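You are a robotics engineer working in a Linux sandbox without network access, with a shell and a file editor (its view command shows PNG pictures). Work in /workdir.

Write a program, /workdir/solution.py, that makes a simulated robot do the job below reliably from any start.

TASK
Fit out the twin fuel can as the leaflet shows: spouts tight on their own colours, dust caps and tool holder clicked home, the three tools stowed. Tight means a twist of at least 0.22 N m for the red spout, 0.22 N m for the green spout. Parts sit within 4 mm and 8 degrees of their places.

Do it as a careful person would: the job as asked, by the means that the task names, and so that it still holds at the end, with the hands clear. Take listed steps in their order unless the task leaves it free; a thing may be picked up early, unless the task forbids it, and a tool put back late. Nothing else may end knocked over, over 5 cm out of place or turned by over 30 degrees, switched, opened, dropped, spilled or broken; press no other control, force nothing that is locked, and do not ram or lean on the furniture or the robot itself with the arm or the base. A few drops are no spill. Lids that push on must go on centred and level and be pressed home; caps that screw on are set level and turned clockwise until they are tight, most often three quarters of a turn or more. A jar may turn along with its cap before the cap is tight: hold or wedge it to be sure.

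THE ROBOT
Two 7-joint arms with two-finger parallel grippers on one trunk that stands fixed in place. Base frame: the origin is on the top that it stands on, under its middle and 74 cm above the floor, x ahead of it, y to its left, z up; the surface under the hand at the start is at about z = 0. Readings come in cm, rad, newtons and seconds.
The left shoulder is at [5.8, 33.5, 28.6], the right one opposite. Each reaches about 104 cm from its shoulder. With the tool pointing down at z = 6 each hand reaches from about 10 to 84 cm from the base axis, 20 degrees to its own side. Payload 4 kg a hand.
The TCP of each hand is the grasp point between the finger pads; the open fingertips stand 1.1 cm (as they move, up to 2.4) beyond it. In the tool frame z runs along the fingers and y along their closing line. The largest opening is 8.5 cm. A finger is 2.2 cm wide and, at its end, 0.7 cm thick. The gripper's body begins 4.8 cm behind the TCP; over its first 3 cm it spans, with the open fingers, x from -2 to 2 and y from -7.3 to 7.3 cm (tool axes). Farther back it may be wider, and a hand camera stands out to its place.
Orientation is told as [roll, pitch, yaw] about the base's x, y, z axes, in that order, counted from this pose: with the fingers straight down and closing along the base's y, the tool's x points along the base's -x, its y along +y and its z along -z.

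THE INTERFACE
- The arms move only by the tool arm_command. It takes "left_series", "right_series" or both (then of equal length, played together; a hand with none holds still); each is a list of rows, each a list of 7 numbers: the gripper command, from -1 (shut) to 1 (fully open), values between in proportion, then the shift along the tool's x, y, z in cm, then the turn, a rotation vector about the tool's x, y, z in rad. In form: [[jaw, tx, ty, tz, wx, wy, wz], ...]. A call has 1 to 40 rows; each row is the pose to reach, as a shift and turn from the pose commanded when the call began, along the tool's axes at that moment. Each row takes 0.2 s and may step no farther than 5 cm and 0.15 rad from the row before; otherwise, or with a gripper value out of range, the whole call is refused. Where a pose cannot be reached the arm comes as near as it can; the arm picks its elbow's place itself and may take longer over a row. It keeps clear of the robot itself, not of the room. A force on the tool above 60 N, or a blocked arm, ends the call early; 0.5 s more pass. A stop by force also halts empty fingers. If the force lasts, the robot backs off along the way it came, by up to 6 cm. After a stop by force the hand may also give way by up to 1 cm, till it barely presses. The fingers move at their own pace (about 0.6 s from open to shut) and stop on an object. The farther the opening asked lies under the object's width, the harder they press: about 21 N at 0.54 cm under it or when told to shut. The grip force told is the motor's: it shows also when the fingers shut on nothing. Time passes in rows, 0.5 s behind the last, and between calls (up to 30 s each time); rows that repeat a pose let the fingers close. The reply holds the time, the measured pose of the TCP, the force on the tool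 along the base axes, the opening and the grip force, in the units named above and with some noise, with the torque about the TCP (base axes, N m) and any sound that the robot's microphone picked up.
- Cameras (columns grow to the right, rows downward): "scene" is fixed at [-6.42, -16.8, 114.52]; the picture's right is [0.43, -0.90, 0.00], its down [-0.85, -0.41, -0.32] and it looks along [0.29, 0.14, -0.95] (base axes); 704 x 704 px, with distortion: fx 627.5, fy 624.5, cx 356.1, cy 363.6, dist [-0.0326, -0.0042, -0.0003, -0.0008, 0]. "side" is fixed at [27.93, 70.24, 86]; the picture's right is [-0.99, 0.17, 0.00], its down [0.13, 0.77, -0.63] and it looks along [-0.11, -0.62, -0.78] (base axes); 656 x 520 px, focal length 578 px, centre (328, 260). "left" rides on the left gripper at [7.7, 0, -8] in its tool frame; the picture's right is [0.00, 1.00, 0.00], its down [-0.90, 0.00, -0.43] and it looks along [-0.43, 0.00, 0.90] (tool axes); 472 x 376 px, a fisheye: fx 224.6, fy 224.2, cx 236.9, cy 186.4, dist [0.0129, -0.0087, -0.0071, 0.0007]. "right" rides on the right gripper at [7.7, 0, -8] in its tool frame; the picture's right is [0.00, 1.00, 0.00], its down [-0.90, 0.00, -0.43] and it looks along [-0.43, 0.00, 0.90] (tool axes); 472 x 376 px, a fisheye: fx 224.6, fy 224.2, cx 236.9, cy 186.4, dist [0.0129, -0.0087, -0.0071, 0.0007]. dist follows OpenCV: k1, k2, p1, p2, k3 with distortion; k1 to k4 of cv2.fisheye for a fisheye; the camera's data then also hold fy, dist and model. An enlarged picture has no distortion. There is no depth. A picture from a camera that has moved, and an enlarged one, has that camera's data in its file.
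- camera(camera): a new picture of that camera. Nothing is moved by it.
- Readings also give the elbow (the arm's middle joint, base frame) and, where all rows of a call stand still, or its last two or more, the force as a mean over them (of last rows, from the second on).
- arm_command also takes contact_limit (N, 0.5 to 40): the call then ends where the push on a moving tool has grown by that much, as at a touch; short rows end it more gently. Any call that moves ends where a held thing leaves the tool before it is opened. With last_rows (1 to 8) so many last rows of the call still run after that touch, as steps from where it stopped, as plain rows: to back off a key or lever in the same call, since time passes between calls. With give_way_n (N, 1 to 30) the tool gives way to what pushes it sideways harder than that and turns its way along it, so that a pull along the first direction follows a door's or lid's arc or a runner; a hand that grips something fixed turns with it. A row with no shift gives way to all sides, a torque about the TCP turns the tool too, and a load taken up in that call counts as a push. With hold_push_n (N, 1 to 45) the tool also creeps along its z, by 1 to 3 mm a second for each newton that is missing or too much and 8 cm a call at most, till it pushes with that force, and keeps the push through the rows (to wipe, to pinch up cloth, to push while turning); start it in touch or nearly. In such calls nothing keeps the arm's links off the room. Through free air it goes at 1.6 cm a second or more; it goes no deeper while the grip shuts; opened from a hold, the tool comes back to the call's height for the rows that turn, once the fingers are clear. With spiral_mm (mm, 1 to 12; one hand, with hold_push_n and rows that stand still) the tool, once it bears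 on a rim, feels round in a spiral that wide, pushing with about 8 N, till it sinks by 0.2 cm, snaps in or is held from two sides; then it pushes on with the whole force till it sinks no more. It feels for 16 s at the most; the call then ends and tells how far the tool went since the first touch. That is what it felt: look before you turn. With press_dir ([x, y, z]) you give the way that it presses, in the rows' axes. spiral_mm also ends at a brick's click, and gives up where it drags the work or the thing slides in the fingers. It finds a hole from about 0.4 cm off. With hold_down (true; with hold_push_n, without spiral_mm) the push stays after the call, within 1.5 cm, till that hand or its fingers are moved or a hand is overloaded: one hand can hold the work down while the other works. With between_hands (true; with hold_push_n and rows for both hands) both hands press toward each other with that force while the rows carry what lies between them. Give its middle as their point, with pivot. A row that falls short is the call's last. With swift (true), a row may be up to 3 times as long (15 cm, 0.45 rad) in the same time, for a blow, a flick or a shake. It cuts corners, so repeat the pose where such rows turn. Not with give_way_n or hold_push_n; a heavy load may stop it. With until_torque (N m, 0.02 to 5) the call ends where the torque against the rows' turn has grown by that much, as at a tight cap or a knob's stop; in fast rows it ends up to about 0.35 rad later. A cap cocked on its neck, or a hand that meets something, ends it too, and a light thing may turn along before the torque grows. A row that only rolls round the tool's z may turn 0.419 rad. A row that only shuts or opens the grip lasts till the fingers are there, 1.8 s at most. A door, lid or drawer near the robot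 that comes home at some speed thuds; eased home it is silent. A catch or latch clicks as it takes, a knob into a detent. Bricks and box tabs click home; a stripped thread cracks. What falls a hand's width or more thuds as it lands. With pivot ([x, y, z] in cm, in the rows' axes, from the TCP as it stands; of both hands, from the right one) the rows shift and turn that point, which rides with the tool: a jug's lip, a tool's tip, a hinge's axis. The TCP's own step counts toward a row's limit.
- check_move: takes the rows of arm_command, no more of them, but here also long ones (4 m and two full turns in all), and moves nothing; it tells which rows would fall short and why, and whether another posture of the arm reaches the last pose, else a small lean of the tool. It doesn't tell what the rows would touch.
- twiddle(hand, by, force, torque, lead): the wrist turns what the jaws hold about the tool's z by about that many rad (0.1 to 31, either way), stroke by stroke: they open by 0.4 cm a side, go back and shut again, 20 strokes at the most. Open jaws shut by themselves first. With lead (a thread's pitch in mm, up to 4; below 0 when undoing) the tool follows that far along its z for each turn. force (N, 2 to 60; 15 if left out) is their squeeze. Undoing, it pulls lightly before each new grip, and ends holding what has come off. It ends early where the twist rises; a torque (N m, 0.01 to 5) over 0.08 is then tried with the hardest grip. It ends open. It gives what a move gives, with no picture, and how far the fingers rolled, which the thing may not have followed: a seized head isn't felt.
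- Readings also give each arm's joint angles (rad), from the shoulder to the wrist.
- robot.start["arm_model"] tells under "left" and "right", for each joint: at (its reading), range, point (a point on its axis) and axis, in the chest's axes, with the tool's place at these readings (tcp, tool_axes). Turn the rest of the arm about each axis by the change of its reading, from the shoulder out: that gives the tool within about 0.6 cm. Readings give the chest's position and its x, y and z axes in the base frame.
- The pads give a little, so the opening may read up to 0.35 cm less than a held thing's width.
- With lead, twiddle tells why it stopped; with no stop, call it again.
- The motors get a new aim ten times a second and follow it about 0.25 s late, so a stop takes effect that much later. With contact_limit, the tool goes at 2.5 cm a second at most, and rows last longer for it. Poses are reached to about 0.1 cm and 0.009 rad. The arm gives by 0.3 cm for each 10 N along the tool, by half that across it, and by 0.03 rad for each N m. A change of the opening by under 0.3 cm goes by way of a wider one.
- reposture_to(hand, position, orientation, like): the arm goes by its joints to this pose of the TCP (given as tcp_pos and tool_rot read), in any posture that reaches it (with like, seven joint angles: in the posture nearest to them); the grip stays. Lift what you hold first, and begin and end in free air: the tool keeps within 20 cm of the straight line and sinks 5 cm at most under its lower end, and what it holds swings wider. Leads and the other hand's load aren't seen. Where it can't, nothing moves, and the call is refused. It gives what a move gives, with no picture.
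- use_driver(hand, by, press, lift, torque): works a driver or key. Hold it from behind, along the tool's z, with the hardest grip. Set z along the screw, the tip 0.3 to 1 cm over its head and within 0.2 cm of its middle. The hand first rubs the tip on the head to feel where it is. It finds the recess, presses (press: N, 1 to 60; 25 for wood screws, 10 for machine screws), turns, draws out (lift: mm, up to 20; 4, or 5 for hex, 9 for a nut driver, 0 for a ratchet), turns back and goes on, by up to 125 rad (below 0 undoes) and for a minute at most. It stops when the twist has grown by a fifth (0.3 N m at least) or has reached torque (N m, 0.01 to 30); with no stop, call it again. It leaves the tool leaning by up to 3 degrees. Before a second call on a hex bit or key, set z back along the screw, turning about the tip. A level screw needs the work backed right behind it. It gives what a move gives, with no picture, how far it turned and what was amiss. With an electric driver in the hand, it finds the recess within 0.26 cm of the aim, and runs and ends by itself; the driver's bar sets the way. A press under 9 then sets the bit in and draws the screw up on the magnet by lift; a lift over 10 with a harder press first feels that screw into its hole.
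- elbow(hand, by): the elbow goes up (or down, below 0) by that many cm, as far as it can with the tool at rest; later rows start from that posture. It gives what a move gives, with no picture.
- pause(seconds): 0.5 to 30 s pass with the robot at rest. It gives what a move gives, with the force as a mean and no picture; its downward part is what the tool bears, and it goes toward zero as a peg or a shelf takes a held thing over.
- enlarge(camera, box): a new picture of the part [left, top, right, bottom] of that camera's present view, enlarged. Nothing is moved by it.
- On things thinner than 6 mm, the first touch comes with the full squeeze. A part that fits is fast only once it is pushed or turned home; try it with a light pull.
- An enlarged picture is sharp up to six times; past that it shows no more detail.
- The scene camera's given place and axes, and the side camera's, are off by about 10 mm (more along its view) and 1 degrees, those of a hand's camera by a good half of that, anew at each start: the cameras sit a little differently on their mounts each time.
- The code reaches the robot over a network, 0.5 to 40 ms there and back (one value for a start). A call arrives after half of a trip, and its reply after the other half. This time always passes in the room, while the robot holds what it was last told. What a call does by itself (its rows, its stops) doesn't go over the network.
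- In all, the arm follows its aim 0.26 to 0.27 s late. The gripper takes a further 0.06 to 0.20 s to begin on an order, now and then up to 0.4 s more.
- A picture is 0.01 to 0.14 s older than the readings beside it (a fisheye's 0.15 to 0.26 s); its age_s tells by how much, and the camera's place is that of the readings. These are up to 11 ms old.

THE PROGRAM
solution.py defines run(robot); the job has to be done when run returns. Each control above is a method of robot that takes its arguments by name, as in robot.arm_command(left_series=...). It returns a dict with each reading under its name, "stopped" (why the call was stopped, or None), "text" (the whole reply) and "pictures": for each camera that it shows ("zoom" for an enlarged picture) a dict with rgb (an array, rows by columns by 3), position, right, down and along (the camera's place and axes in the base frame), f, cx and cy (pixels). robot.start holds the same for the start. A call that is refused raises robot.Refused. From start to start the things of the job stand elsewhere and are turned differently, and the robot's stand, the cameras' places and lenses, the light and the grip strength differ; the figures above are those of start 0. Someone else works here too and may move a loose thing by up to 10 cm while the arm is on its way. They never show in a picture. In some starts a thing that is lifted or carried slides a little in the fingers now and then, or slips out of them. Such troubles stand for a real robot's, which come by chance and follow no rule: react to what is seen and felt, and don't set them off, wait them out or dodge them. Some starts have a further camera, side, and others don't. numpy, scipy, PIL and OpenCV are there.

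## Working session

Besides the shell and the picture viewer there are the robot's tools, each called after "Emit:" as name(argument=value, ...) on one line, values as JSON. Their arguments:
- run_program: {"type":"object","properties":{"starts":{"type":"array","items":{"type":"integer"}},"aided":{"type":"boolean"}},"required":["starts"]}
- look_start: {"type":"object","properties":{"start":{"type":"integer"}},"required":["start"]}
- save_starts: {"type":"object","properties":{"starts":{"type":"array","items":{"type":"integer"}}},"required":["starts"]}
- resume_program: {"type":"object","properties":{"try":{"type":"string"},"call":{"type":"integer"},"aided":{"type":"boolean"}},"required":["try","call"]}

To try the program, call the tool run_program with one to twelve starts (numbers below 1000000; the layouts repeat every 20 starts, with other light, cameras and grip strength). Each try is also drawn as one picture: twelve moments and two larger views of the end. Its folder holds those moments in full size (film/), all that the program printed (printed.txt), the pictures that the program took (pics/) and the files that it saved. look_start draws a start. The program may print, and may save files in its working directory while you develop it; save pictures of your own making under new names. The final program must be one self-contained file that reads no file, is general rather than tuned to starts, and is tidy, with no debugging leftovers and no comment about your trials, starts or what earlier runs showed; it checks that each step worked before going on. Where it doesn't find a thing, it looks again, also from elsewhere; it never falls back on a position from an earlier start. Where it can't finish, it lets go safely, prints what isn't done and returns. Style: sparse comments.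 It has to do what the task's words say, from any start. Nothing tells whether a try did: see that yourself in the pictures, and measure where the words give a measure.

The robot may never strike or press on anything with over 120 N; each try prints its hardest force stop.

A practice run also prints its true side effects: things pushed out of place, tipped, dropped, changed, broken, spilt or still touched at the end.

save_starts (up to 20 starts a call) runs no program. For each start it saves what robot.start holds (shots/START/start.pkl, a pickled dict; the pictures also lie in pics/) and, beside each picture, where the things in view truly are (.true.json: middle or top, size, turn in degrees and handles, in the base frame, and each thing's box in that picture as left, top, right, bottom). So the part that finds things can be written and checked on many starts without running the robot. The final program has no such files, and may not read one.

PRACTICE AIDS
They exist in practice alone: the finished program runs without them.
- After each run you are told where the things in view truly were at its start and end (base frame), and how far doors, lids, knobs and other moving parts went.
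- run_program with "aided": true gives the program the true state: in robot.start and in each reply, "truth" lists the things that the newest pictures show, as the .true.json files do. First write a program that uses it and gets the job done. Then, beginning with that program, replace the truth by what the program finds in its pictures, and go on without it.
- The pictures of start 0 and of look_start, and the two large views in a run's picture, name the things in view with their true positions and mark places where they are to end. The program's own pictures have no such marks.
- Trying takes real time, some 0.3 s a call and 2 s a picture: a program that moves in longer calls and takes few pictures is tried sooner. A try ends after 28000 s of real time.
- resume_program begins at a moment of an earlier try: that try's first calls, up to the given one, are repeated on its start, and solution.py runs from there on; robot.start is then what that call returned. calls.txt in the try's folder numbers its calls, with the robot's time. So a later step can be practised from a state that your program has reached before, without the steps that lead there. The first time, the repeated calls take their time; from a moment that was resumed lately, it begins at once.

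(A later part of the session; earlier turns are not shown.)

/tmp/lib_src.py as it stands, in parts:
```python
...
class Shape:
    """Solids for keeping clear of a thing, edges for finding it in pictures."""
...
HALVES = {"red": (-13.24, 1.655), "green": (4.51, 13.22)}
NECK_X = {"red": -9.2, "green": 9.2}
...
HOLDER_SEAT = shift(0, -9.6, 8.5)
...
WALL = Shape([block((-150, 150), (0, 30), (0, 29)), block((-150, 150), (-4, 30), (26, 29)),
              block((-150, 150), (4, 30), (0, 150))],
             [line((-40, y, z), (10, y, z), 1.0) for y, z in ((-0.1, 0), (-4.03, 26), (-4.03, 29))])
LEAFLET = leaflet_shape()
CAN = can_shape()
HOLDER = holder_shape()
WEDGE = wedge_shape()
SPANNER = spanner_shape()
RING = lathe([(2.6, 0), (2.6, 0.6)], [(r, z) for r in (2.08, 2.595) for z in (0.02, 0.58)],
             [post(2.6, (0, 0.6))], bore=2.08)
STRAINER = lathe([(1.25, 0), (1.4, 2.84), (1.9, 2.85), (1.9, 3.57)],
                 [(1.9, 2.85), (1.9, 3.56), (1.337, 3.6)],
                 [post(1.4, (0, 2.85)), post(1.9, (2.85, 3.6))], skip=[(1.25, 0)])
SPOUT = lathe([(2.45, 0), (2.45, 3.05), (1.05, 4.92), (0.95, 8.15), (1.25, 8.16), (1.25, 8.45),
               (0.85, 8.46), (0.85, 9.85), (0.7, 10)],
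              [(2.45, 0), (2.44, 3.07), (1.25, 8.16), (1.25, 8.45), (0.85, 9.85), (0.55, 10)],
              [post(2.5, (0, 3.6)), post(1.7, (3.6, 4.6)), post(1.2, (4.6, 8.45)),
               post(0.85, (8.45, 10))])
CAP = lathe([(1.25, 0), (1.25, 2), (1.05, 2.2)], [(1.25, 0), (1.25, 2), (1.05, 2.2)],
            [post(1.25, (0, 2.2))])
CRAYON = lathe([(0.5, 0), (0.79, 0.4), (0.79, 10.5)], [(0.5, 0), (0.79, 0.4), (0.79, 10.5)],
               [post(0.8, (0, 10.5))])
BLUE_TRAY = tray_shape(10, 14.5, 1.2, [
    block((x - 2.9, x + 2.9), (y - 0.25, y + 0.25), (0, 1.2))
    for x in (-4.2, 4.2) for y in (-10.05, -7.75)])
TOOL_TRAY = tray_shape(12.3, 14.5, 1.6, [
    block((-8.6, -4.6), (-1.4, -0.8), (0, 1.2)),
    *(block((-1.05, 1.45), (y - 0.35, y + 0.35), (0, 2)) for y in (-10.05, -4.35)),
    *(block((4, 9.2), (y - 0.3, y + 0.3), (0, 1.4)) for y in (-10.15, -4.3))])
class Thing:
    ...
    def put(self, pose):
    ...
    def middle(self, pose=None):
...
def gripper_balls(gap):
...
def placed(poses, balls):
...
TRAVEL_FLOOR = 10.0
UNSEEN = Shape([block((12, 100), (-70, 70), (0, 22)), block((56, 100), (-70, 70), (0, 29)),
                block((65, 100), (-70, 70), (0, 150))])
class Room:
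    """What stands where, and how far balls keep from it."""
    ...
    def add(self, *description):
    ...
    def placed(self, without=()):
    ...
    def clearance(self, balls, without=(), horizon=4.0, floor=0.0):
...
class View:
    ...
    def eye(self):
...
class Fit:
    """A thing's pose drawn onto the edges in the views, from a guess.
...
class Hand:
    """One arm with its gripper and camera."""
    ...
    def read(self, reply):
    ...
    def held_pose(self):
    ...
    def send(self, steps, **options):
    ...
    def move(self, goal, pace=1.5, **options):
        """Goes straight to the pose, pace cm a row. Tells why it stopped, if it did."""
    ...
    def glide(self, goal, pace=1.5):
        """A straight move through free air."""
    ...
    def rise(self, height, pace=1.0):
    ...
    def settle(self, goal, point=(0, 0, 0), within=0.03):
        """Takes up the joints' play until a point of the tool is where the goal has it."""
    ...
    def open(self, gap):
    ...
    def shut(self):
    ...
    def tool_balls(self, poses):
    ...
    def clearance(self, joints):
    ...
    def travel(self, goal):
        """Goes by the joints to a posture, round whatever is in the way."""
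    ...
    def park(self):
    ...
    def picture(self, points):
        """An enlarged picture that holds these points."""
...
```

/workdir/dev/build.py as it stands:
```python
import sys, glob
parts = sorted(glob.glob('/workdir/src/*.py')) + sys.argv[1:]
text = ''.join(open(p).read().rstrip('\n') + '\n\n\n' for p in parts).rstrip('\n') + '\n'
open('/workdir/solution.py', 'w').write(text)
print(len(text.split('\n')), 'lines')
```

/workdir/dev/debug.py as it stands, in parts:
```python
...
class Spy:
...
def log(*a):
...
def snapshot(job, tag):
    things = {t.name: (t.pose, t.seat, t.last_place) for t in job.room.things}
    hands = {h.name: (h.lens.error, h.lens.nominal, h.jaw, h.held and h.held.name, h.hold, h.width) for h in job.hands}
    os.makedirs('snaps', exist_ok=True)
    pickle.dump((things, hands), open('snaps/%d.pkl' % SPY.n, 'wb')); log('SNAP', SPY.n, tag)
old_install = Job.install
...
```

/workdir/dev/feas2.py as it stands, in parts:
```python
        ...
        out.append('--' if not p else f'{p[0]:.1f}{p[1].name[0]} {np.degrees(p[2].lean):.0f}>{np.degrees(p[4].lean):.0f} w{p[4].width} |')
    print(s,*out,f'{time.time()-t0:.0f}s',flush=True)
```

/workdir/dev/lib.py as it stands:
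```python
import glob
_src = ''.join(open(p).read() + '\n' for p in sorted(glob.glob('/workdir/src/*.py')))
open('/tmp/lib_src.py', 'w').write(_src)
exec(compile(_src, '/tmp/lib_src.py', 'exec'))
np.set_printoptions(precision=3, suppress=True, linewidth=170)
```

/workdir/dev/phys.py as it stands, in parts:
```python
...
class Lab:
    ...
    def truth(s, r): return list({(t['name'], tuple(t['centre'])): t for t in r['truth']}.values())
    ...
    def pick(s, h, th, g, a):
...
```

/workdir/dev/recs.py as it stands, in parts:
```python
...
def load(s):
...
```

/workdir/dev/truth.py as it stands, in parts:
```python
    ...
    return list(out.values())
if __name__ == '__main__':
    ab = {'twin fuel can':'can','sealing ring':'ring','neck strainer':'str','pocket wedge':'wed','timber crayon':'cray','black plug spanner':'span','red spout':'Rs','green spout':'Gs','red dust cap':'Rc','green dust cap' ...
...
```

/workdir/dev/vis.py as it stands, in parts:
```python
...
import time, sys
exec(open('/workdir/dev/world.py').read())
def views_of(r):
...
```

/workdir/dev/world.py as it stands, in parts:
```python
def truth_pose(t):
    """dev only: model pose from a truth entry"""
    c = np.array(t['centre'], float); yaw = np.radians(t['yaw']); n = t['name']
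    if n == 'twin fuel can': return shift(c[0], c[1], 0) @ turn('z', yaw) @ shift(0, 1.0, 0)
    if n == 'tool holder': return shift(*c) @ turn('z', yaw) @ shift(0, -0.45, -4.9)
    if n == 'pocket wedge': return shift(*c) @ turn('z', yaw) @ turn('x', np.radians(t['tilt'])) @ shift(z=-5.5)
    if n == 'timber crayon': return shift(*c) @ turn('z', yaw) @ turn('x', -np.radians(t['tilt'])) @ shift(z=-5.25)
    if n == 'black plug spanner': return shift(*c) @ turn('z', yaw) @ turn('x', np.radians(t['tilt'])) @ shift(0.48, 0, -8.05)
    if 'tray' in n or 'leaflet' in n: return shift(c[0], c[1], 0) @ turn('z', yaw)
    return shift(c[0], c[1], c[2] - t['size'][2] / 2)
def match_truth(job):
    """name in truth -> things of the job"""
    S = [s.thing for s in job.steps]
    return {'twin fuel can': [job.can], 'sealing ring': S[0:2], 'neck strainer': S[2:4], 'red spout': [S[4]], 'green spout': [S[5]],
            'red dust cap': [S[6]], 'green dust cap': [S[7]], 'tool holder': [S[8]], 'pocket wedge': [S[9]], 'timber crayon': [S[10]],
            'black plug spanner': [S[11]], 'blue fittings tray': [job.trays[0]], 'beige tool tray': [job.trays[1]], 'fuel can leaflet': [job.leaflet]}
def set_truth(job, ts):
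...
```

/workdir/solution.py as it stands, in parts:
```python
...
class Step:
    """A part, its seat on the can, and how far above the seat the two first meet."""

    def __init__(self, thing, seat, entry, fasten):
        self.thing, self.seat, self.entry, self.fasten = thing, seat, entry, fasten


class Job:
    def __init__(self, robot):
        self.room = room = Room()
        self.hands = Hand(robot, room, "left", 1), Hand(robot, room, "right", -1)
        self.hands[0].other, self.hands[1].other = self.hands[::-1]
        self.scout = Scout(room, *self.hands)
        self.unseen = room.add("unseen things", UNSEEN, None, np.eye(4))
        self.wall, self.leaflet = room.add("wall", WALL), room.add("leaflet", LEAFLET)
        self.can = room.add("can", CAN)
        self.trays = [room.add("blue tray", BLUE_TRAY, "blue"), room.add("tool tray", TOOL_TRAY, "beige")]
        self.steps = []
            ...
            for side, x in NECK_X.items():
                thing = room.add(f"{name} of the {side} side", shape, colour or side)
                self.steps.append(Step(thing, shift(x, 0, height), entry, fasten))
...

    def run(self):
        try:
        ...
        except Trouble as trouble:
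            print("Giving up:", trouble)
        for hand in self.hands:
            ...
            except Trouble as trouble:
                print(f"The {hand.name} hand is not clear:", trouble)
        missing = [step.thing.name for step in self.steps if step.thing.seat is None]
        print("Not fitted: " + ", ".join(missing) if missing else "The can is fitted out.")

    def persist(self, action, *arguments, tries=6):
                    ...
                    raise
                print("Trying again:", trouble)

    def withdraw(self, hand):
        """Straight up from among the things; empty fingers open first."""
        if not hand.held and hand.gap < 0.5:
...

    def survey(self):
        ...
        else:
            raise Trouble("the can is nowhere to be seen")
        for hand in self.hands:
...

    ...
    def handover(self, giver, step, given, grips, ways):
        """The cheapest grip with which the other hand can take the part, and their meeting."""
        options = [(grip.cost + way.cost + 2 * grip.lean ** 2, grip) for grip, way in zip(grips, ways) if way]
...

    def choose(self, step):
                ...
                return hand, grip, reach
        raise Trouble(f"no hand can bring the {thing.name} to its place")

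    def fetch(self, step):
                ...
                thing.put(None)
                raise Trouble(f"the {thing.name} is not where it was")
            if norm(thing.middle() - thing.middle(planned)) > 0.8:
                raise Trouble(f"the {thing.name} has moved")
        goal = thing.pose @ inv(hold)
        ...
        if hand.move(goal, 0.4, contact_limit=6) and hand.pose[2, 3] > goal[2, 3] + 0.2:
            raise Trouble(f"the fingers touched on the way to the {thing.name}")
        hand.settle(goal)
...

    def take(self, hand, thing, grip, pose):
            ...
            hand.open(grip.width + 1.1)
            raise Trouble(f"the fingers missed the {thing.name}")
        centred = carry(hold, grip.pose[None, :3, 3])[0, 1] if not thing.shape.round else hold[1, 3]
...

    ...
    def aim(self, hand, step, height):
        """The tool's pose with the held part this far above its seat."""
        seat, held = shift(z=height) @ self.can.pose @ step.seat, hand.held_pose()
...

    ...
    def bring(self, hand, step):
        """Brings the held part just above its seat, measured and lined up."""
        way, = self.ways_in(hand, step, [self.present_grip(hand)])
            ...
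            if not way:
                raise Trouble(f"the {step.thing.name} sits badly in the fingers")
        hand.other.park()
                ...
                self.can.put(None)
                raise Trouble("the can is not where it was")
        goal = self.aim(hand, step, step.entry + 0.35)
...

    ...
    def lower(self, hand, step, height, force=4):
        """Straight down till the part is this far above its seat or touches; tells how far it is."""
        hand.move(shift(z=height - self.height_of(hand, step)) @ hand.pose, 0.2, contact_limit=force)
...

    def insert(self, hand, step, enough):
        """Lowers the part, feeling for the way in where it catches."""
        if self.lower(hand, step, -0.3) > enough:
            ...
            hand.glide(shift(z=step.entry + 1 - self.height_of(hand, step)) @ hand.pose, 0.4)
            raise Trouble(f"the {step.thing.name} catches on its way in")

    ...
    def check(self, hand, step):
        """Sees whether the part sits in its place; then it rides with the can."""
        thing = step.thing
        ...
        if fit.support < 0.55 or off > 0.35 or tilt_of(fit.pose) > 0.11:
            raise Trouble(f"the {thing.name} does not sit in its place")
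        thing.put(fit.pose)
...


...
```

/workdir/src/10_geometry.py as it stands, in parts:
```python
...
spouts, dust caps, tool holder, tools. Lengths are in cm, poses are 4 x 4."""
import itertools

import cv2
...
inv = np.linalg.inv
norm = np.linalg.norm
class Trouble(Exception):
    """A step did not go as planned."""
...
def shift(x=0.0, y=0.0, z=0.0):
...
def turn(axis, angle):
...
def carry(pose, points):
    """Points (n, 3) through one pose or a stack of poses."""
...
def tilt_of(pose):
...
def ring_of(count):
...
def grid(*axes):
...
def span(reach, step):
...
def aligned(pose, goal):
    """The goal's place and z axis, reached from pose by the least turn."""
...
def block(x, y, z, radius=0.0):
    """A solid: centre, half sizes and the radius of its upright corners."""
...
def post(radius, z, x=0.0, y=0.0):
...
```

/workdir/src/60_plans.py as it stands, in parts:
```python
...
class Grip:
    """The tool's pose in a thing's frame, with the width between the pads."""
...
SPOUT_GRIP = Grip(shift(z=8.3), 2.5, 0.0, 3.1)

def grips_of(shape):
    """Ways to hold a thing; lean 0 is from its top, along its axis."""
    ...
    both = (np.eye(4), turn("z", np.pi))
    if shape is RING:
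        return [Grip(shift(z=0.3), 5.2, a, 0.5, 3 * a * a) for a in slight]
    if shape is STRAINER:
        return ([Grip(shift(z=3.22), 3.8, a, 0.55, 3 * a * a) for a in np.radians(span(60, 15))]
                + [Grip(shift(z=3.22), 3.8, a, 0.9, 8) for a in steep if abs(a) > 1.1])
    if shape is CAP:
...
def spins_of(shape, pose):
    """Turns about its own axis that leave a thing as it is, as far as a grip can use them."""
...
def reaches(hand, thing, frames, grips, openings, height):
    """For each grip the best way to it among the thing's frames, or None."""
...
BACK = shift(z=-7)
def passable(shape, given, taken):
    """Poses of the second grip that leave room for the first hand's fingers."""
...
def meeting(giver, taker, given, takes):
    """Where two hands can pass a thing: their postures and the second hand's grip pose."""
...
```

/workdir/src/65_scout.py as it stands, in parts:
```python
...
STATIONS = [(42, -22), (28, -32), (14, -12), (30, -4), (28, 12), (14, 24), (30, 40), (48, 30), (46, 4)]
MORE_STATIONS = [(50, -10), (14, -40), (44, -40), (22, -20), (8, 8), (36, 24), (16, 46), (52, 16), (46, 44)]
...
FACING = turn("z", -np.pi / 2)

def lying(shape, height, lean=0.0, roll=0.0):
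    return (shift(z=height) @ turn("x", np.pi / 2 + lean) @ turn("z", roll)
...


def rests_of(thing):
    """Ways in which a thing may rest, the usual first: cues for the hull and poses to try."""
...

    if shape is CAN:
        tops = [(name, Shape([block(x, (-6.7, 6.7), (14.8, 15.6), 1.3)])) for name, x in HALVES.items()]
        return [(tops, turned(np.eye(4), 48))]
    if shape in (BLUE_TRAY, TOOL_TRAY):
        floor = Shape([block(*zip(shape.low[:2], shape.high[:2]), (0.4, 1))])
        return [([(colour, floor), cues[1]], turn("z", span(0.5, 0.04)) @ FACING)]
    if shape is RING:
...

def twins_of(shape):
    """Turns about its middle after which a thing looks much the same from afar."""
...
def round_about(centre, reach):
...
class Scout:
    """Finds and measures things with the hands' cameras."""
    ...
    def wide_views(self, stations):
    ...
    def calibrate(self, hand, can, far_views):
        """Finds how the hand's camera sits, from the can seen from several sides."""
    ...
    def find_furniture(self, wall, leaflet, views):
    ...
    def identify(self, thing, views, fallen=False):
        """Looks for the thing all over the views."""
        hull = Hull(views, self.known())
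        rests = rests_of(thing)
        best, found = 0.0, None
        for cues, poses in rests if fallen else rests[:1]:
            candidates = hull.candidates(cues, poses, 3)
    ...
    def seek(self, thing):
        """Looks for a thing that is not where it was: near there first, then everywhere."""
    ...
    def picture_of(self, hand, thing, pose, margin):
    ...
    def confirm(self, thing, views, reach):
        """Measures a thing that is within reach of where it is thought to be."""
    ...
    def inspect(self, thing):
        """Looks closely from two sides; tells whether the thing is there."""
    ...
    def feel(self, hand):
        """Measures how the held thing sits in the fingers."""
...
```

```bash
cd /workdir && python - <<'EOF'
import re
p='src/65_scout.py'; s=open(p).read()
a=s.index('def lying(shape'); b=s.index('def twins_of')
s=s[:a]+'''def rests_of(shape):
    """Poses in which a thing may rest on the table, the usual one first."""
    tips = {STRAINER: (0, 77, 180), SPOUT: (0, 90, 102), CAP: (0, 90, 180), HOLDER: (0, 90, -90, 180),
            WEDGE: (90,), CRAYON: (90,), SPANNER: (90, -90)}.get(shape, (0,))
    turns = list(turn("x", np.radians(tips)))
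    turns += list(turn("y", np.radians({HOLDER: (90, -90), WEDGE: (90,)}.get(shape, ()))))
    poses = [each @ shift(*-shape.middle) for each in turns]
    return [shift(z=-carry(pose, shape.fixed_edges[:, :3])[:, 2].min()) @ pose for pose in poses]


def searches_for(thing):
    """For each way of resting, the cues for the hull and the poses to try."""
    shape, colour = thing.shape, thing.colour
    if shape is CAN:
        tops = [(name, Shape([block(x, (-6.7, 6.7), (14.8, 15.6), 1.3)])) for name, x in HALVES.items()]
        return [(tops, turn("z", ring_of(48)))]
    if shape in (BLUE_TRAY, TOOL_TRAY):
        floor = Shape([block(*zip(shape.low[:2], shape.high[:2]), (0.4, 1))])
        return [([(colour, floor), ("edges", shape)], turn("z", span(0.5, 0.04)) @ FACING)]
    searches = []
    for rest in rests_of(shape):
        usual, cues = not searches, [(colour, shape), ("edges", shape)]
        if shape in (SPOUT, CAP):
            cues = cues[:1]
        elif shape is STRAINER and usual:
            cues[0] = colour, Shape([post(1.9, (2.9, 3.6))])
        elif shape is HOLDER and usual:
            cues[0] = colour, Shape([block((-2.7, 2.7), (-1.1, 1.1), (9.2, 9.8)),
                                     post(0.75, (9.2, 9.8), -4.5), post(1.1, (9.2, 9.8), 4.5)])
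        lifts = {RING: (0.2, 1.2), WEDGE: (0.5,), CRAYON: (0.8,), SPANNER: (0.5,)}.get(shape, (0.2,))
        count = 1 if shape.round and abs(rest[2, 2]) > 0.99 else int(4 * norm(shape.high - shape.low))
        poses = shift(z=lifts)[:, None] @ turn("z", ring_of(count)) @ rest
        searches.append((cues, poses.reshape(-1, 4, 4)))
    return searches


'''+s[b:]
s=s.replace('''        rests = rests_of(thing)
        best, found = 0.0, None
        for cues, poses in rests if fallen else rests[:1]:''','''        searches = searches_for(thing)
        best, found = 0.0, None
        for cues, poses in searches if fallen else searches[:1]:''')
open(p,'w').write(s)

p='src/60_plans.py'; s=open(p).read()
s=s.replace('''    if shape is RING:
        return [Grip(shift(z=0.3), 5.2, a, 0.5, 3 * a * a) for a in slight]
''','''    if shape is CAN:
        return [Grip(shift(0, 2.1, 20.6) @ side, 2.0, a, 0.9, 3 * a * a) for side in both for a in slight]
    if shape is RING:
        return [Grip(shift(z=0.3), 5.2, a, depth, 3 * a * a + 5 * (0.5 - depth))
                for depth in (0.5, 0.22) for a in slight]
''')
s=s.replace('''                + [Grip(shift(z=3.22), 3.8, a, 0.9, 8) for a in steep if abs(a) > 1.1])''','''                + [Grip(shift(z=3.22), 3.8, a, 0.9, 8) for a in steep if 1.1 < abs(a) < 1.9]
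                + [Grip(shift(z=0.8), 2.6, np.pi + a, 0.8, 8) for a in slight])''')
open(p,'w').write(s)
EOF
cat > src/70_job.py <<'EOF'
# ---------------------------------------------------------------- the job

LIFT = 12.0
LOOK_HEIGHT = 4.5
TIGHT = 0.4
CAN_LEEWAY = 4.2


class Step:
    """A part, its seat on the can, and how far above the seat the two first meet."""

    def __init__(self, thing, seat, entry, fasten):
        self.thing, self.seat, self.entry, self.fasten = thing, seat, entry, fasten


class Job:
    def __init__(self, robot):
        self.room = room = Room()
        self.hands = Hand(robot, room, "left", 1), Hand(robot, room, "right", -1)
        self.hands[0].other, self.hands[1].other = self.hands[::-1]
        self.scout = Scout(room, *self.hands)
        self.unseen = room.add("unseen things", UNSEEN, None, np.eye(4))
        self.wall, self.leaflet = room.add("wall", WALL), room.add("leaflet", LEAFLET)
        self.can = room.add("can", CAN)
        self.can_home = None
        self.trays = [room.add("blue tray", BLUE_TRAY, "blue"), room.add("tool tray", TOOL_TRAY, "beige")]
        self.steps = []
        for name, shape, colour, height, entry, fasten in (
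                ("sealing ring", RING, "black", 16.75, 2.45, self.lay),
                ("strainer", STRAINER, "white", 16.38, 2.85, self.lay),
                ("spout", SPOUT, None, 17.4, 2.6, self.screw),
                ("dust cap", CAP, None, 25.85, 1.55, self.click)):
            for side, x in NECK_X.items():
                thing = room.add(f"{name} of the {side} side", shape, colour or side)
                self.steps.append(Step(thing, shift(x, 0, height), entry, fasten))
        for name, shape, colour, seat, entry, fasten in (
                ("tool holder", HOLDER, "black", shift(), 6.7, self.click),
                ("wedge", WEDGE, "orange", shift(0, 0, 3.0), 6.8, self.lay),
                ("crayon", CRAYON, "blue", shift(4.5, 0, 3.05), 6.75, self.lay),
                ("spanner", SPANNER, "black", shift(-4.5, 0, 0.65), 9.15, self.lay)):
            self.steps.append(Step(room.add(name, shape, colour), HOLDER_SEAT @ seat, entry, fasten))

    def run(self):
        try:
            self.persist(self.survey)
            for step in self.steps:
                self.persist(self.install, step)
        except Trouble as trouble:
            print("Giving up:", trouble)
        for hand in self.hands:
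            try:
                self.withdraw(hand)
                if hand.held:
                    self.set_down(hand, rests_of(hand.held.shape))
                hand.park()
            except Trouble as trouble:
                print(f"The {hand.name} hand is not clear:", trouble)
        missing = [step.thing.name for step in self.steps if step.thing.seat is None]
        print("Not fitted: " + ", ".join(missing) if missing else "The can is fitted out.")

    def persist(self, action, *arguments, tries=6):
        for remaining in reversed(range(tries)):
            try:
                for hand in self.hands:
                    self.withdraw(hand)
                return action(*arguments)
            except Trouble as trouble:
                if not remaining:
                    raise
                print("Trying again:", trouble)

    def withdraw(self, hand):
        """Straight up from among the things; empty fingers open first."""
        if not hand.held and hand.gap < 0.5:
            hand.open(3.0)
        lifts = np.arange(0, 16.0)
        free = self.room.clearance(hand.tool_balls(shift(z=lifts) @ hand.pose), [self.unseen],
                                   floor=TRAVEL_FLOOR)
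        height = lifts[np.argmax(np.minimum(free, 1.0))]
        if height:
            hand.rise(height)

    def survey(self):
        scout, views = self.scout, []
        for stations in (STATIONS, MORE_STATIONS):
            views += scout.wide_views(stations)
            if scout.identify(self.can, views):
                break
        else:
            raise Trouble("the can is nowhere to be seen")
        for hand in self.hands:
            scout.calibrate(hand, self.can, views)
        self.can_home = self.can.middle()
        scout.find_furniture(self.wall, self.leaflet, views)
        things = self.trays + sorted((step.thing for step in self.steps),
                                     key=lambda thing: -np.prod(thing.shape.high - thing.shape.low))
        for thing in things:
            thing.put(None)
        missing = [thing for thing in things if not scout.identify(thing, views)]
        if missing:
            views += scout.wide_views(MORE_STATIONS)
            for thing in missing:
                scout.identify(thing, views)
        self.unseen.put(None)

    def install(self, step):
        if self.can.pose is None:
            self.scout.seek(self.can)
        hand = next((hand for hand in self.hands if hand.held), None) or self.fetch(step)
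        for _ in range(4):
            way, = self.ways_in(hand, step, [self.present_grip(hand)], 0.65)
            if way:
                break
            hand = self.pass_over(hand, step) or self.regrip(hand, step)
        else:
            raise Trouble(f"the {step.thing.name} sits badly in the fingers")
        self.bring(hand, step, way)
        step.fasten(hand, step)
        self.let_go(hand)
        self.check(hand, step)

    # Planning

    def present_grip(self, hand):
        grip = Grip(np.eye(4), hand.width, 0.0, 0.0)
        grip.pose = inv(hand.hold)
        return grip

    def ways_in(self, hand, step, grips, slack=0.3):
        """How the hand can bring the part to within slack of its seat with each of the grips."""
        frames = spins_of(step.thing.shape, shift(z=slack) @ self.can.pose @ step.seat)
        usable = [step.thing.shape is not SPOUT or norm((grip.pose - SPOUT_GRIP.pose)[:3, 2]) < 0.12
                  and abs(grip.pose[2, 3] - SPOUT_GRIP.pose[2, 3]) < 0.8 for grip in grips]
        found = iter(reaches(hand, step.thing, frames, list(itertools.compress(grips, usable)),
                             (0.9,), step.entry + LOOK_HEIGHT))
        return [next(found) if each else None for each in usable]

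    def reachable(self, step):
        return any(any(self.ways_in(hand, step, grips_of(step.thing.shape))) for hand in self.hands)

    def picks(self, thing, height):
        """Hands, grips and reaches with which the thing can be picked up, the best first."""
        grips, frames = grips_of(thing.shape), spins_of(thing.shape, thing.pose)
        picks = [(hand, grip, reach) for hand in self.hands
                 for grip, reach in zip(grips, reaches(hand, thing, frames, grips, (2.0, 1.1), height))
                 if reach]
        return sorted(picks, key=lambda pick: pick[1].cost + pick[2].cost)

    def handover(self, giver, step, given, ways):
        """The cheapest grip with which the other hand can take the part, and their meeting."""
        options = [(grip.cost + way.cost + 2 * grip.lean ** 2, grip) for grip, way in ways.items() if way]
        for _, grip in sorted(options, key=lambda option: option[0])[:8]:
            takes = passable(step.thing.shape, given, grip)
            met = len(takes) and meeting(giver, giver.other, given.pose, takes)
            if met:
                return grip, met
        return None

    def landing(self, hand, thing, grip, rests):
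        """How the hand can set the thing down on a free spot, in the first of the rests that works."""
        spots = grid(np.arange(18, 56, 4.0), np.arange(-40, 46, 4.0), [0.0], [0.0])
        size = norm(thing.shape.high - thing.shape.low) / 2
        free = self.room.clearance(spots[:, None], [thing], size + 4, -np.inf) - size
        spots = spots[np.argsort(norm(spots[:, :2] - (38, 0), axis=1) / 10 - free)[:6], :3]
        for rest in rests:
            turned = turn("z", ring_of(12))[:, None] @ spins_of(thing.shape, rest)[:2]
            frames = (shift(*spots.T + [[0], [0], [0.3]])[:, None] @ turned.reshape(-1, 4, 4))
            reach, = reaches(hand, thing, frames.reshape(-1, 4, 4), [grip], (1.1,), LIFT)
            if reach:
                return reach
        return None

    def choose(self, step):
        """The best pick: straight to the seat, else by the other hand, else by way of the table."""
        thing = step.thing
        grips, picks = grips_of(thing.shape), self.picks(thing, LIFT)
        ways = {hand: dict(zip(grips, self.ways_in(hand, step, grips))) for hand in self.hands}
        direct = [pick for pick in picks if ways[pick[0]][pick[1]]]
        if direct:
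            return min(direct, key=lambda pick: pick[1].cost + pick[2].cost + ways[pick[0]][pick[1]].cost)
        for hand, grip, reach in picks[:20]:
            if self.handover(hand, step, grip, ways[hand.other]):
                return hand, grip, reach
        for rest in rests_of(thing.shape):
            for hand, grip, reach in picks[:20]:
                if self.landing(hand, thing, grip, [rest]):
                    return hand, grip, reach
        raise Trouble(f"no hand can bring the {thing.name} to its place")

    # Picking up and setting down

    def fetch(self, step):
        thing = step.thing
        if not self.reachable(step):
            self.make_room(step)
        if thing.pose is None or twins_of(thing.shape) and not self.scout.inspect(thing):
            self.scout.seek(thing)
        hand, grip, reach = self.choose(step)
        self.grasp(hand, thing, grip, reach)
        hand.rise(reach.height)
        hand.rest()
        self.scout.feel(hand)
        return hand

    def grasp(self, hand, thing, grip, reach):
        scout = self.scout
        planned, hold = thing.pose, inv(reach.pose) @ thing.pose
        hand.other.park()
        hand.open(reach.opening)
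        hand.travel(reach.joints)
        views = []
        for height in (reach.height, 3.5):
            hand.glide(shift(z=height) @ thing.pose @ inv(hold))
            hand.rest()
            views.append(scout.picture_of(hand, thing, thing.pose, 1.5))
            if not (scout.confirm(thing, views[-1:], 1.2) and scout.confirm(thing, views, 0.15)):
                thing.put(None)
                raise Trouble(f"the {thing.name} is not where it was")
            if norm(thing.middle() - thing.middle(planned)) > 0.8:
                raise Trouble(f"the {thing.name} has moved")
        goal = thing.pose @ inv(hold)
        hand.settle(shift(z=3.5) @ goal, within=0.08)
        if hand.move(goal, 0.4, contact_limit=6) and hand.pose[2, 3] > goal[2, 3] + 0.2:
            raise Trouble(f"the fingers touched on the way to the {thing.name}")
        hand.settle(goal)
        self.take(hand, thing, grip, thing.pose)

    def take(self, hand, thing, grip, pose):
        hold = inv(hand.pose) @ pose
        hand.shut()
        if abs(hand.gap - grip.width) > 0.25 + 0.05 * grip.width:
            hand.open(grip.width + 1.1)
            raise Trouble(f"the fingers missed the {thing.name}")
        centre = hold if thing.shape.round else hold @ grip.pose
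        hand.held, hand.hold, hand.width = thing, shift(y=-centre[1, 3]) @ hold, hand.gap
        thing.put(None)

    def let_go(self, hand, height=7):
        thing, pose = hand.held, hand.held_pose()
        hand.open(hand.width + 1.0)
        thing.put(pose)
        hand.rise(height)
        hand.rest()

    def set_down(self, hand, rests):
        thing = hand.held
        reach = self.landing(hand, thing, self.present_grip(hand), rests)
        if not reach:
            raise Trouble(f"there is no spot to set the {thing.name} down")
        hand.other.park()
        hand.travel(reach.joints)
        hand.glide(shift(z=1.5) @ reach.pose)
        hand.settle(shift(z=1.5) @ reach.pose, within=0.1)
        hand.move(shift(z=-0.6) @ reach.pose, 0.2, contact_limit=3)
        self.let_go(hand, LIFT)

    def regrip(self, hand, step):
        self.set_down(hand, rests_of(step.thing.shape))
        return self.fetch(step)

    def pass_over(self, giver, step):
        """Gives the part to the other hand, if that can take it to its seat."""
        thing, taker = step.thing, giver.other
        grips = grips_of(thing.shape)
        ways = dict(zip(grips, self.ways_in(taker, step, grips)))
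        plan = self.handover(giver, step, self.present_grip(giver), ways)
        if not plan:
            return None
        grip, (giving, taking, take) = plan
        taker.park()
        giver.travel(giving)
        taker.open(grip.width + 2)
        taker.travel(taking)
        taker.rest()
        self.scout.feel(giver)
        goal = giver.held_pose() @ take
        taker.glide(goal @ shift(z=-2.5))
        taker.settle(goal @ shift(z=-2.5), within=0.06)
        taker.move(goal, 0.4, contact_limit=6)
        taker.settle(goal)
        self.take(taker, thing, grip, giver.held_pose())
        giver.open(giver.width + 2)
        giver.glide(giver.pose @ BACK)
        giver.park()
        taker.rest()
        self.scout.feel(taker)
        return taker

    def make_room(self, step):
        """Shifts the can a little by its handle, so that the remaining seats can be reached."""
        can, start = self.can, self.can.pose
        remaining = self.steps[self.steps.index(step):]
        offsets = np.c_[np.cos(ring_of(12)), np.sin(ring_of(12)), np.zeros(12)] * CAN_LEEWAY
        goals = shift(*(self.can_home - can.middle() + offsets).T) @ start
        free = self.room.clearance(placed(goals, CAN.balls()), [can, *can.riders], 20.0, -np.inf)
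        counts = np.zeros(len(goals))
        for number in np.flatnonzero(free > 0.3):
            can.put(goals[number])
            counts[number] = self.reachable(step) and sum(map(self.reachable, remaining))
        can.put(start)
        picks = self.picks(can, 7.0)
        if not counts.any() or not picks:
            raise Trouble(f"the seat of the {step.thing.name} is out of reach")
        hand, grip, reach = picks[0]
        self.grasp(hand, can, grip, reach)
        goal = goals[np.argmax(counts + 0.01 * free)] @ inv(hand.hold)
        hand.rise(0.8, 0.3)
        hand.glide(shift(z=0.8) @ goal, 0.4)
        hand.move(goal, 0.2, contact_limit=6)
        self.let_go(hand)
        if not self.scout.inspect(can):
            self.scout.seek(can)

    # Fitting

    def aim(self, hand, step, height):
        """The tool's pose with the held part this far above its seat."""
        seat, held = shift(z=height) @ self.can.pose @ step.seat, hand.held_pose()
        if step.thing.shape.round:
            return aligned(held, seat) @ inv(hand.hold)
        frames = spins_of(step.thing.shape, seat)
        return frames[(frames[:, :3, 0] @ held[:3, 0]).argmax()] @ inv(hand.hold)

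    def height_of(self, hand, step):
        return hand.held_pose()[2, 3] - step.seat[2, 3]

    def can_views(self, hand, step):
        mouth = carry(self.can.pose @ step.seat, np.array([[0, 0, step.entry - 0.7]]))[0]
        return [hand.picture(round_about(mouth, 4.5)),
                hand.picture(carry(self.can.pose, grid([-14, 14], [-11, 7], [16])))]

    def bring(self, hand, step, way):
        """Brings the held part just above its seat, measured and lined up."""
        hand.other.park()
        hand.travel(way.joints)
        views = []
        for height in (step.entry + LOOK_HEIGHT, step.entry + 1.2):
            hand.glide(self.aim(hand, step, height))
            hand.rest()
            self.scout.feel(hand)
            views += self.can_views(hand, step)
            if not self.scout.confirm(self.can, views, 0.3 if views[2:] else 1.2):
                self.can.put(None)
                raise Trouble("the can is not where it was")
        goal = self.aim(hand, step, step.entry + 0.35)
        hand.glide(goal, 0.5)
        hand.settle(goal, hand.hold[:3, 3])

    def push(self, hand, force, rows=4, **options):
        down = (-hand.pose[2, :3]).tolist()
        return hand.send(np.zeros((rows, 6)), hold_push_n=force, press_dir=down, **options)

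    def lower(self, hand, step, height, force=4):
        """Straight down till the part is this far above its seat or touches; tells how far it is."""
        hand.move(shift(z=height - self.height_of(hand, step)) @ hand.pose, 0.2, contact_limit=force)
        return self.height_of(hand, step)

    def insert(self, hand, step, enough):
        """Lowers the part, feeling for the way in where it catches."""
        if self.lower(hand, step, -0.3) > enough:
            self.push(hand, 6, spiral_mm=3)
        if self.height_of(hand, step) > enough and self.lower(hand, step, -0.3, 6) > enough:
            hand.glide(shift(z=step.entry + 1 - self.height_of(hand, step)) @ hand.pose, 0.4)
            raise Trouble(f"the {step.thing.name} catches on its way in")

    def lay(self, hand, step):
        self.insert(hand, step, 0.8)

    def click(self, hand, step):
        heard = hand.heard
        self.insert(hand, step, 0.9)
        for force in (12, 20, 28):
            self.push(hand, force, 6)
            if hand.heard > heard:
                break

    def twist(self, hand):
        return -hand.torque @ hand.pose[:3, 2]

    def screw(self, hand, step):
        self.insert(hand, step, 1.3)
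        for stroke in range(30):
            if stroke:
                self.wind_back(hand, step)
            ahead = self.free_roll(hand, 1) - 0.7
            self.push(hand, 10)
            if ahead > 0.2 and self.roll(hand, ahead, 0.1, hold_push_n=10, until_torque=0.2):
                break
        else:
            raise Trouble(f"the {step.thing.name} does not come tight")
        self.push(hand, 20, 8)
        for _ in range(20):
            hand.send([[0, 0, 0, 0, 0, 0.015 * share] for share in (1, 2, 2, 2)], hold_push_n=20)
            if self.twist(hand) > TIGHT:
                break
        else:
            raise Trouble(f"the {step.thing.name} does not come tight")
        self.push(hand, 2)

    def wind_back(self, hand, step):
        """Takes a new grip on the spout, as far back as the wrist goes."""
        thing, angle = hand.held, self.free_roll(hand, -1)
        self.push(hand, 2)
        pose = shift(z=self.height_of(hand, step)) @ self.can.pose @ step.seat
        hand.open(3.6)
        thing.put(pose)
        self.roll(hand, -angle)
        goal = aligned(hand.pose, pose @ SPOUT_GRIP.pose)
        hand.glide(goal)
        hand.settle(goal, within=0.05)
        self.take(hand, thing, SPOUT_GRIP, pose)

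    def free_roll(self, hand, sign):
        """How far the tool can roll about its own axis."""
        angles = sign * np.arange(0.2, 5.7, 0.2)
        balls = placed(hand.pose @ turn("z", angles), gripper_balls(3.6))
        good = self.room.clearance(balls) > 0.3
        good &= hand.side * sign * hand.joints[6] + np.abs(angles) < 2.8
        return 0.2 * np.cumprod(good).sum()

    def roll(self, hand, angle, pace=0.4, **options):
        count = int(abs(angle) / pace) + 1
        for done in range(0, count, 36):
            shares = np.arange(1, min(count - done, 36) + 1) / count
            stopped = hand.send([[0, 0, 0, 0, 0, angle * share] for share in (*shares, shares[-1])],
                                **options)["stopped"]
            if stopped:
                return stopped
        return None

    def check(self, hand, step):
        """Sees whether the part sits in its place; then it rides with the can."""
        thing = step.thing
        views = [self.scout.picture_of(hand, thing, thing.pose, 1.5), *self.can_views(hand, step)[1:]]
        self.scout.confirm(self.can, views, 0.6)
        seat = self.can.pose @ step.seat
        frames = spins_of(thing.shape, seat)
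        seat = frames[(frames[:, :3, 0] @ thing.pose[:3, 0]).argmax()]
        fit = Fit(self.room, thing, views, seat, shift(*thing.middle(seat)), [0.3, 0.3, 0.3, 0.05, 0.05, 0.05])
        off = norm(thing.middle(fit.pose) - thing.middle(seat))
        if fit.support < 0.55 or off > 0.35 or tilt_of(fit.pose) > 0.11:
            raise Trouble(f"the {thing.name} does not sit in its place")
        thing.put(fit.pose)
        thing.seat = inv(self.can.pose) @ fit.pose
        self.can.riders.append(thing)


def run(robot):
    Job(robot).run()
EOF
python - <<'EOF'
p='/workdir/src/60_plans.py'; s=open(p).read()
s=s.replace('def grips_of(shape):','@functools.cache\ndef grips_of(shape):')
open(p,'w').write(s)
p='/workdir/src/10_geometry.py'; s=open(p).read()
s=s.replace('import itertools\n','import functools\nimport itertools\n')
open(p,'w').write(s)
EOF
python --version
cd dev && cat > feas.py <<'EOF'
from lib import *
exec(open('/workdir/dev/world.py').read())
import truth, pickle, time, sys
class R: pass
def setup(s):
    r = R(); r.start = pickle.load(open(f'/workdir/shots/{s}/start.pkl', 'rb'))
    job = Job(r); set_truth(job, truth.things(s)); job.can_home = job.can.middle(); return job
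class Moved(Exception): pass
def plan(job, step, depth=0):
    h, g, r = job.choose(step)
    way, = job.ways_in(h, step, [g])
    tag = f'{g.cost + r.cost + (way.cost if way else 0):.1f}{h.name[0]}{int(round(np.degrees(g.lean)))}'
    if way: return tag
    G = grips_of(step.thing.shape)
    if job.handover(h, step, g, dict(zip(G, job.ways_in(h.other, step, G)))): return tag + 'H'
    land = job.landing(h, step.thing, g, rests_of(step.thing.shape))
    step.thing.put(shift(z=-0.3) @ land.pose @ inv(g.pose))
    return tag + 'T(%d,%d,%d)' % (*step.thing.middle()[:2], np.degrees(tilt_of(step.thing.pose))) + (plan(job, step, depth + 1) if depth < 2 else '???')
def fake_grasp(job, hand, thing, grip, reach):
    import inspect
    f = inspect.currentframe().f_back.f_locals
    job.can.put(f['goals'][np.argmax(f['counts'] + 0.01 * f['free'])])
    raise Moved(f"[can {job.can.middle() - job.can_home} {hand.name} {np.degrees(grip.lean):.0f} {reach.cost:.1f} {f['counts']}]")
Job.grasp = fake_grasp
if __name__ == '__main__':
  for s in map(int, sys.argv[1:]):
    job = setup(s); out = []; t0 = time.time()
    for step in job.steps:
        try:
            if not job.reachable(step):
                try: job.make_room(step)
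                except Moved as m: out.append(str(m))
            out.append(plan(job, step))
        except Trouble as e:
            out.append(f'--({e})')
        step.thing.seat = step.seat; step.thing.put(job.can.pose @ step.seat); job.can.riders.append(step.thing)
    print(s, ' '.join(out), f'{time.time()-t0:.0f}s', flush=True)
EOF
export OMP_NUM_THREADS=1 OPENBLAS_NUM_THREADS=1; (python feas.py 3 5 8 > /tmp/f0.txt 2>&1 &  python feas.py 12 13 18 > /tmp/f1.txt 2>&1; wait); cat /tmp/f0.txt /tmp/f1.txt
```

```text
Python 3.13.15
3 1.3r-15 0.4r0 0.5r-15 0.3l0 1.4r-15T(50,12,0)0.3r0 0.3r0 1.6l30 0.3r0 0.8r0 0.7r120H 0.5l75H 0.2l105H 47s
5 1.1l15 0.8r15 0.3l0 0.4l15 0.2l0 3.1l-45T(50,4,0)0.3l0 0.4r0 0.3l0 0.3r0 1.3r105 0.3l-90H 0.2r105H 51s
8 1.0l15 0.6r-15 0.5r-15 0.5r0 2.4r30T(22,4,0)0.4r0 0.2l0 0.6r-15 0.3l0 1.2l0 0.2l90H 0.3l-90H 0.2r105H 57s
12 0.6r15 0.7r-15 0.4l0 0.3l0 0.4r0 1.1l0 1.6l-30 0.3l0 [can [-4.2  0.   0. ] left 0 0.3 [0. 0. 0. 0. 0. 4. 4. 4. 0. 0. 0. 0.]] 0.7l0 0.3l90H 0.2l-90H 0.3l90H 65s
13 0.5r15 0.5r0 0.3l0 0.3l0 0.3l0 2.1r-15T(50,0,0)0.3l0 0.4l0 3.0r-15 0.6r0 0.3r105H 0.2l-90H 0.3l120H 54s
18 0.6r0 0.4r0 0.3r0 0.3r0 2.0l-30T(54,0,0)0.3r0 0.3r0 0.4r0 0.5r0 0.3r0 0.4r-105H 0.2l-90H 0.2l105H 57s
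```

```bash
cd /workdir && python - <<'EOF'
p='dev/debug.py'; s=open(p).read()
s=s.replace('''    pickle.dump((things, hands), open(''','''    pickle.dump((things, hands, job.can_home), open(''')
s=s[:s.index('def run(robot):')]+'''RESUME = None
def run(robot):
    global SPY
    SPY = Spy(robot)
    try:
        if RESUME:
            things, hands, home = pickle.loads(RESUME[1])
            SPY.n = RESUME[0]
            SPY.start = dict(SPY.pause(seconds=0.5)); SPY.start['pictures'] = {h: SPY.camera(camera=h)['pictures'][h] for h in ('left', 'right')}
        job = Job(SPY)
        if RESUME:
            job.can_home = home
            by = {t.name: t for t in job.room.things}
            for n, t in by.items():
                t.pose, t.seat, t.last_place = things[n]
                if t.seat is not None: job.can.riders.append(t)
            for h in job.hands:
                h.lens.error, h.lens.nominal, h.jaw, held, h.hold, h.width = hands[h.name]; h.held = by.get(held)
            job.survey = lambda: None
            job.steps[:] = [s for s in job.steps if s.thing.seat is None]
        job.run()
    except Exception:
        log(traceback.format_exc()); print(traceback.format_exc()[-700:])
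    log('END')
'''
open(p,'w').write(s)
EOF
cat > dev/res.sh <<'EOF'
#!/bin/bash
# usage: res.sh try call [extra]
cd /workdir; python -c "print('RESUME = ($2, %r)' % open('runs/$1/snaps/$2.pkl','rb').read())" > /tmp/resume.py; python dev/build.py dev/debug.py /tmp/resume.py $3
EOF
chmod +x dev/res.sh; head -5 runs/026_start40/calls.txt | cut -c1-200; sed -n '130,133p' runs/026_start40/calls.txt | cut -c1-200; python dev/build.py dev/debug.py
```

```text
1 7.5 s reposture_to
2 11.3 s reposture_to
3 12.3 s pause
4 12.3 s enlarge
5 17.6 s reposture_to
130 246.7 s enlarge
131 246.7 s enlarge
132 251.7 s arm_command
133 253.9 s reposture_to
2116 lines
```

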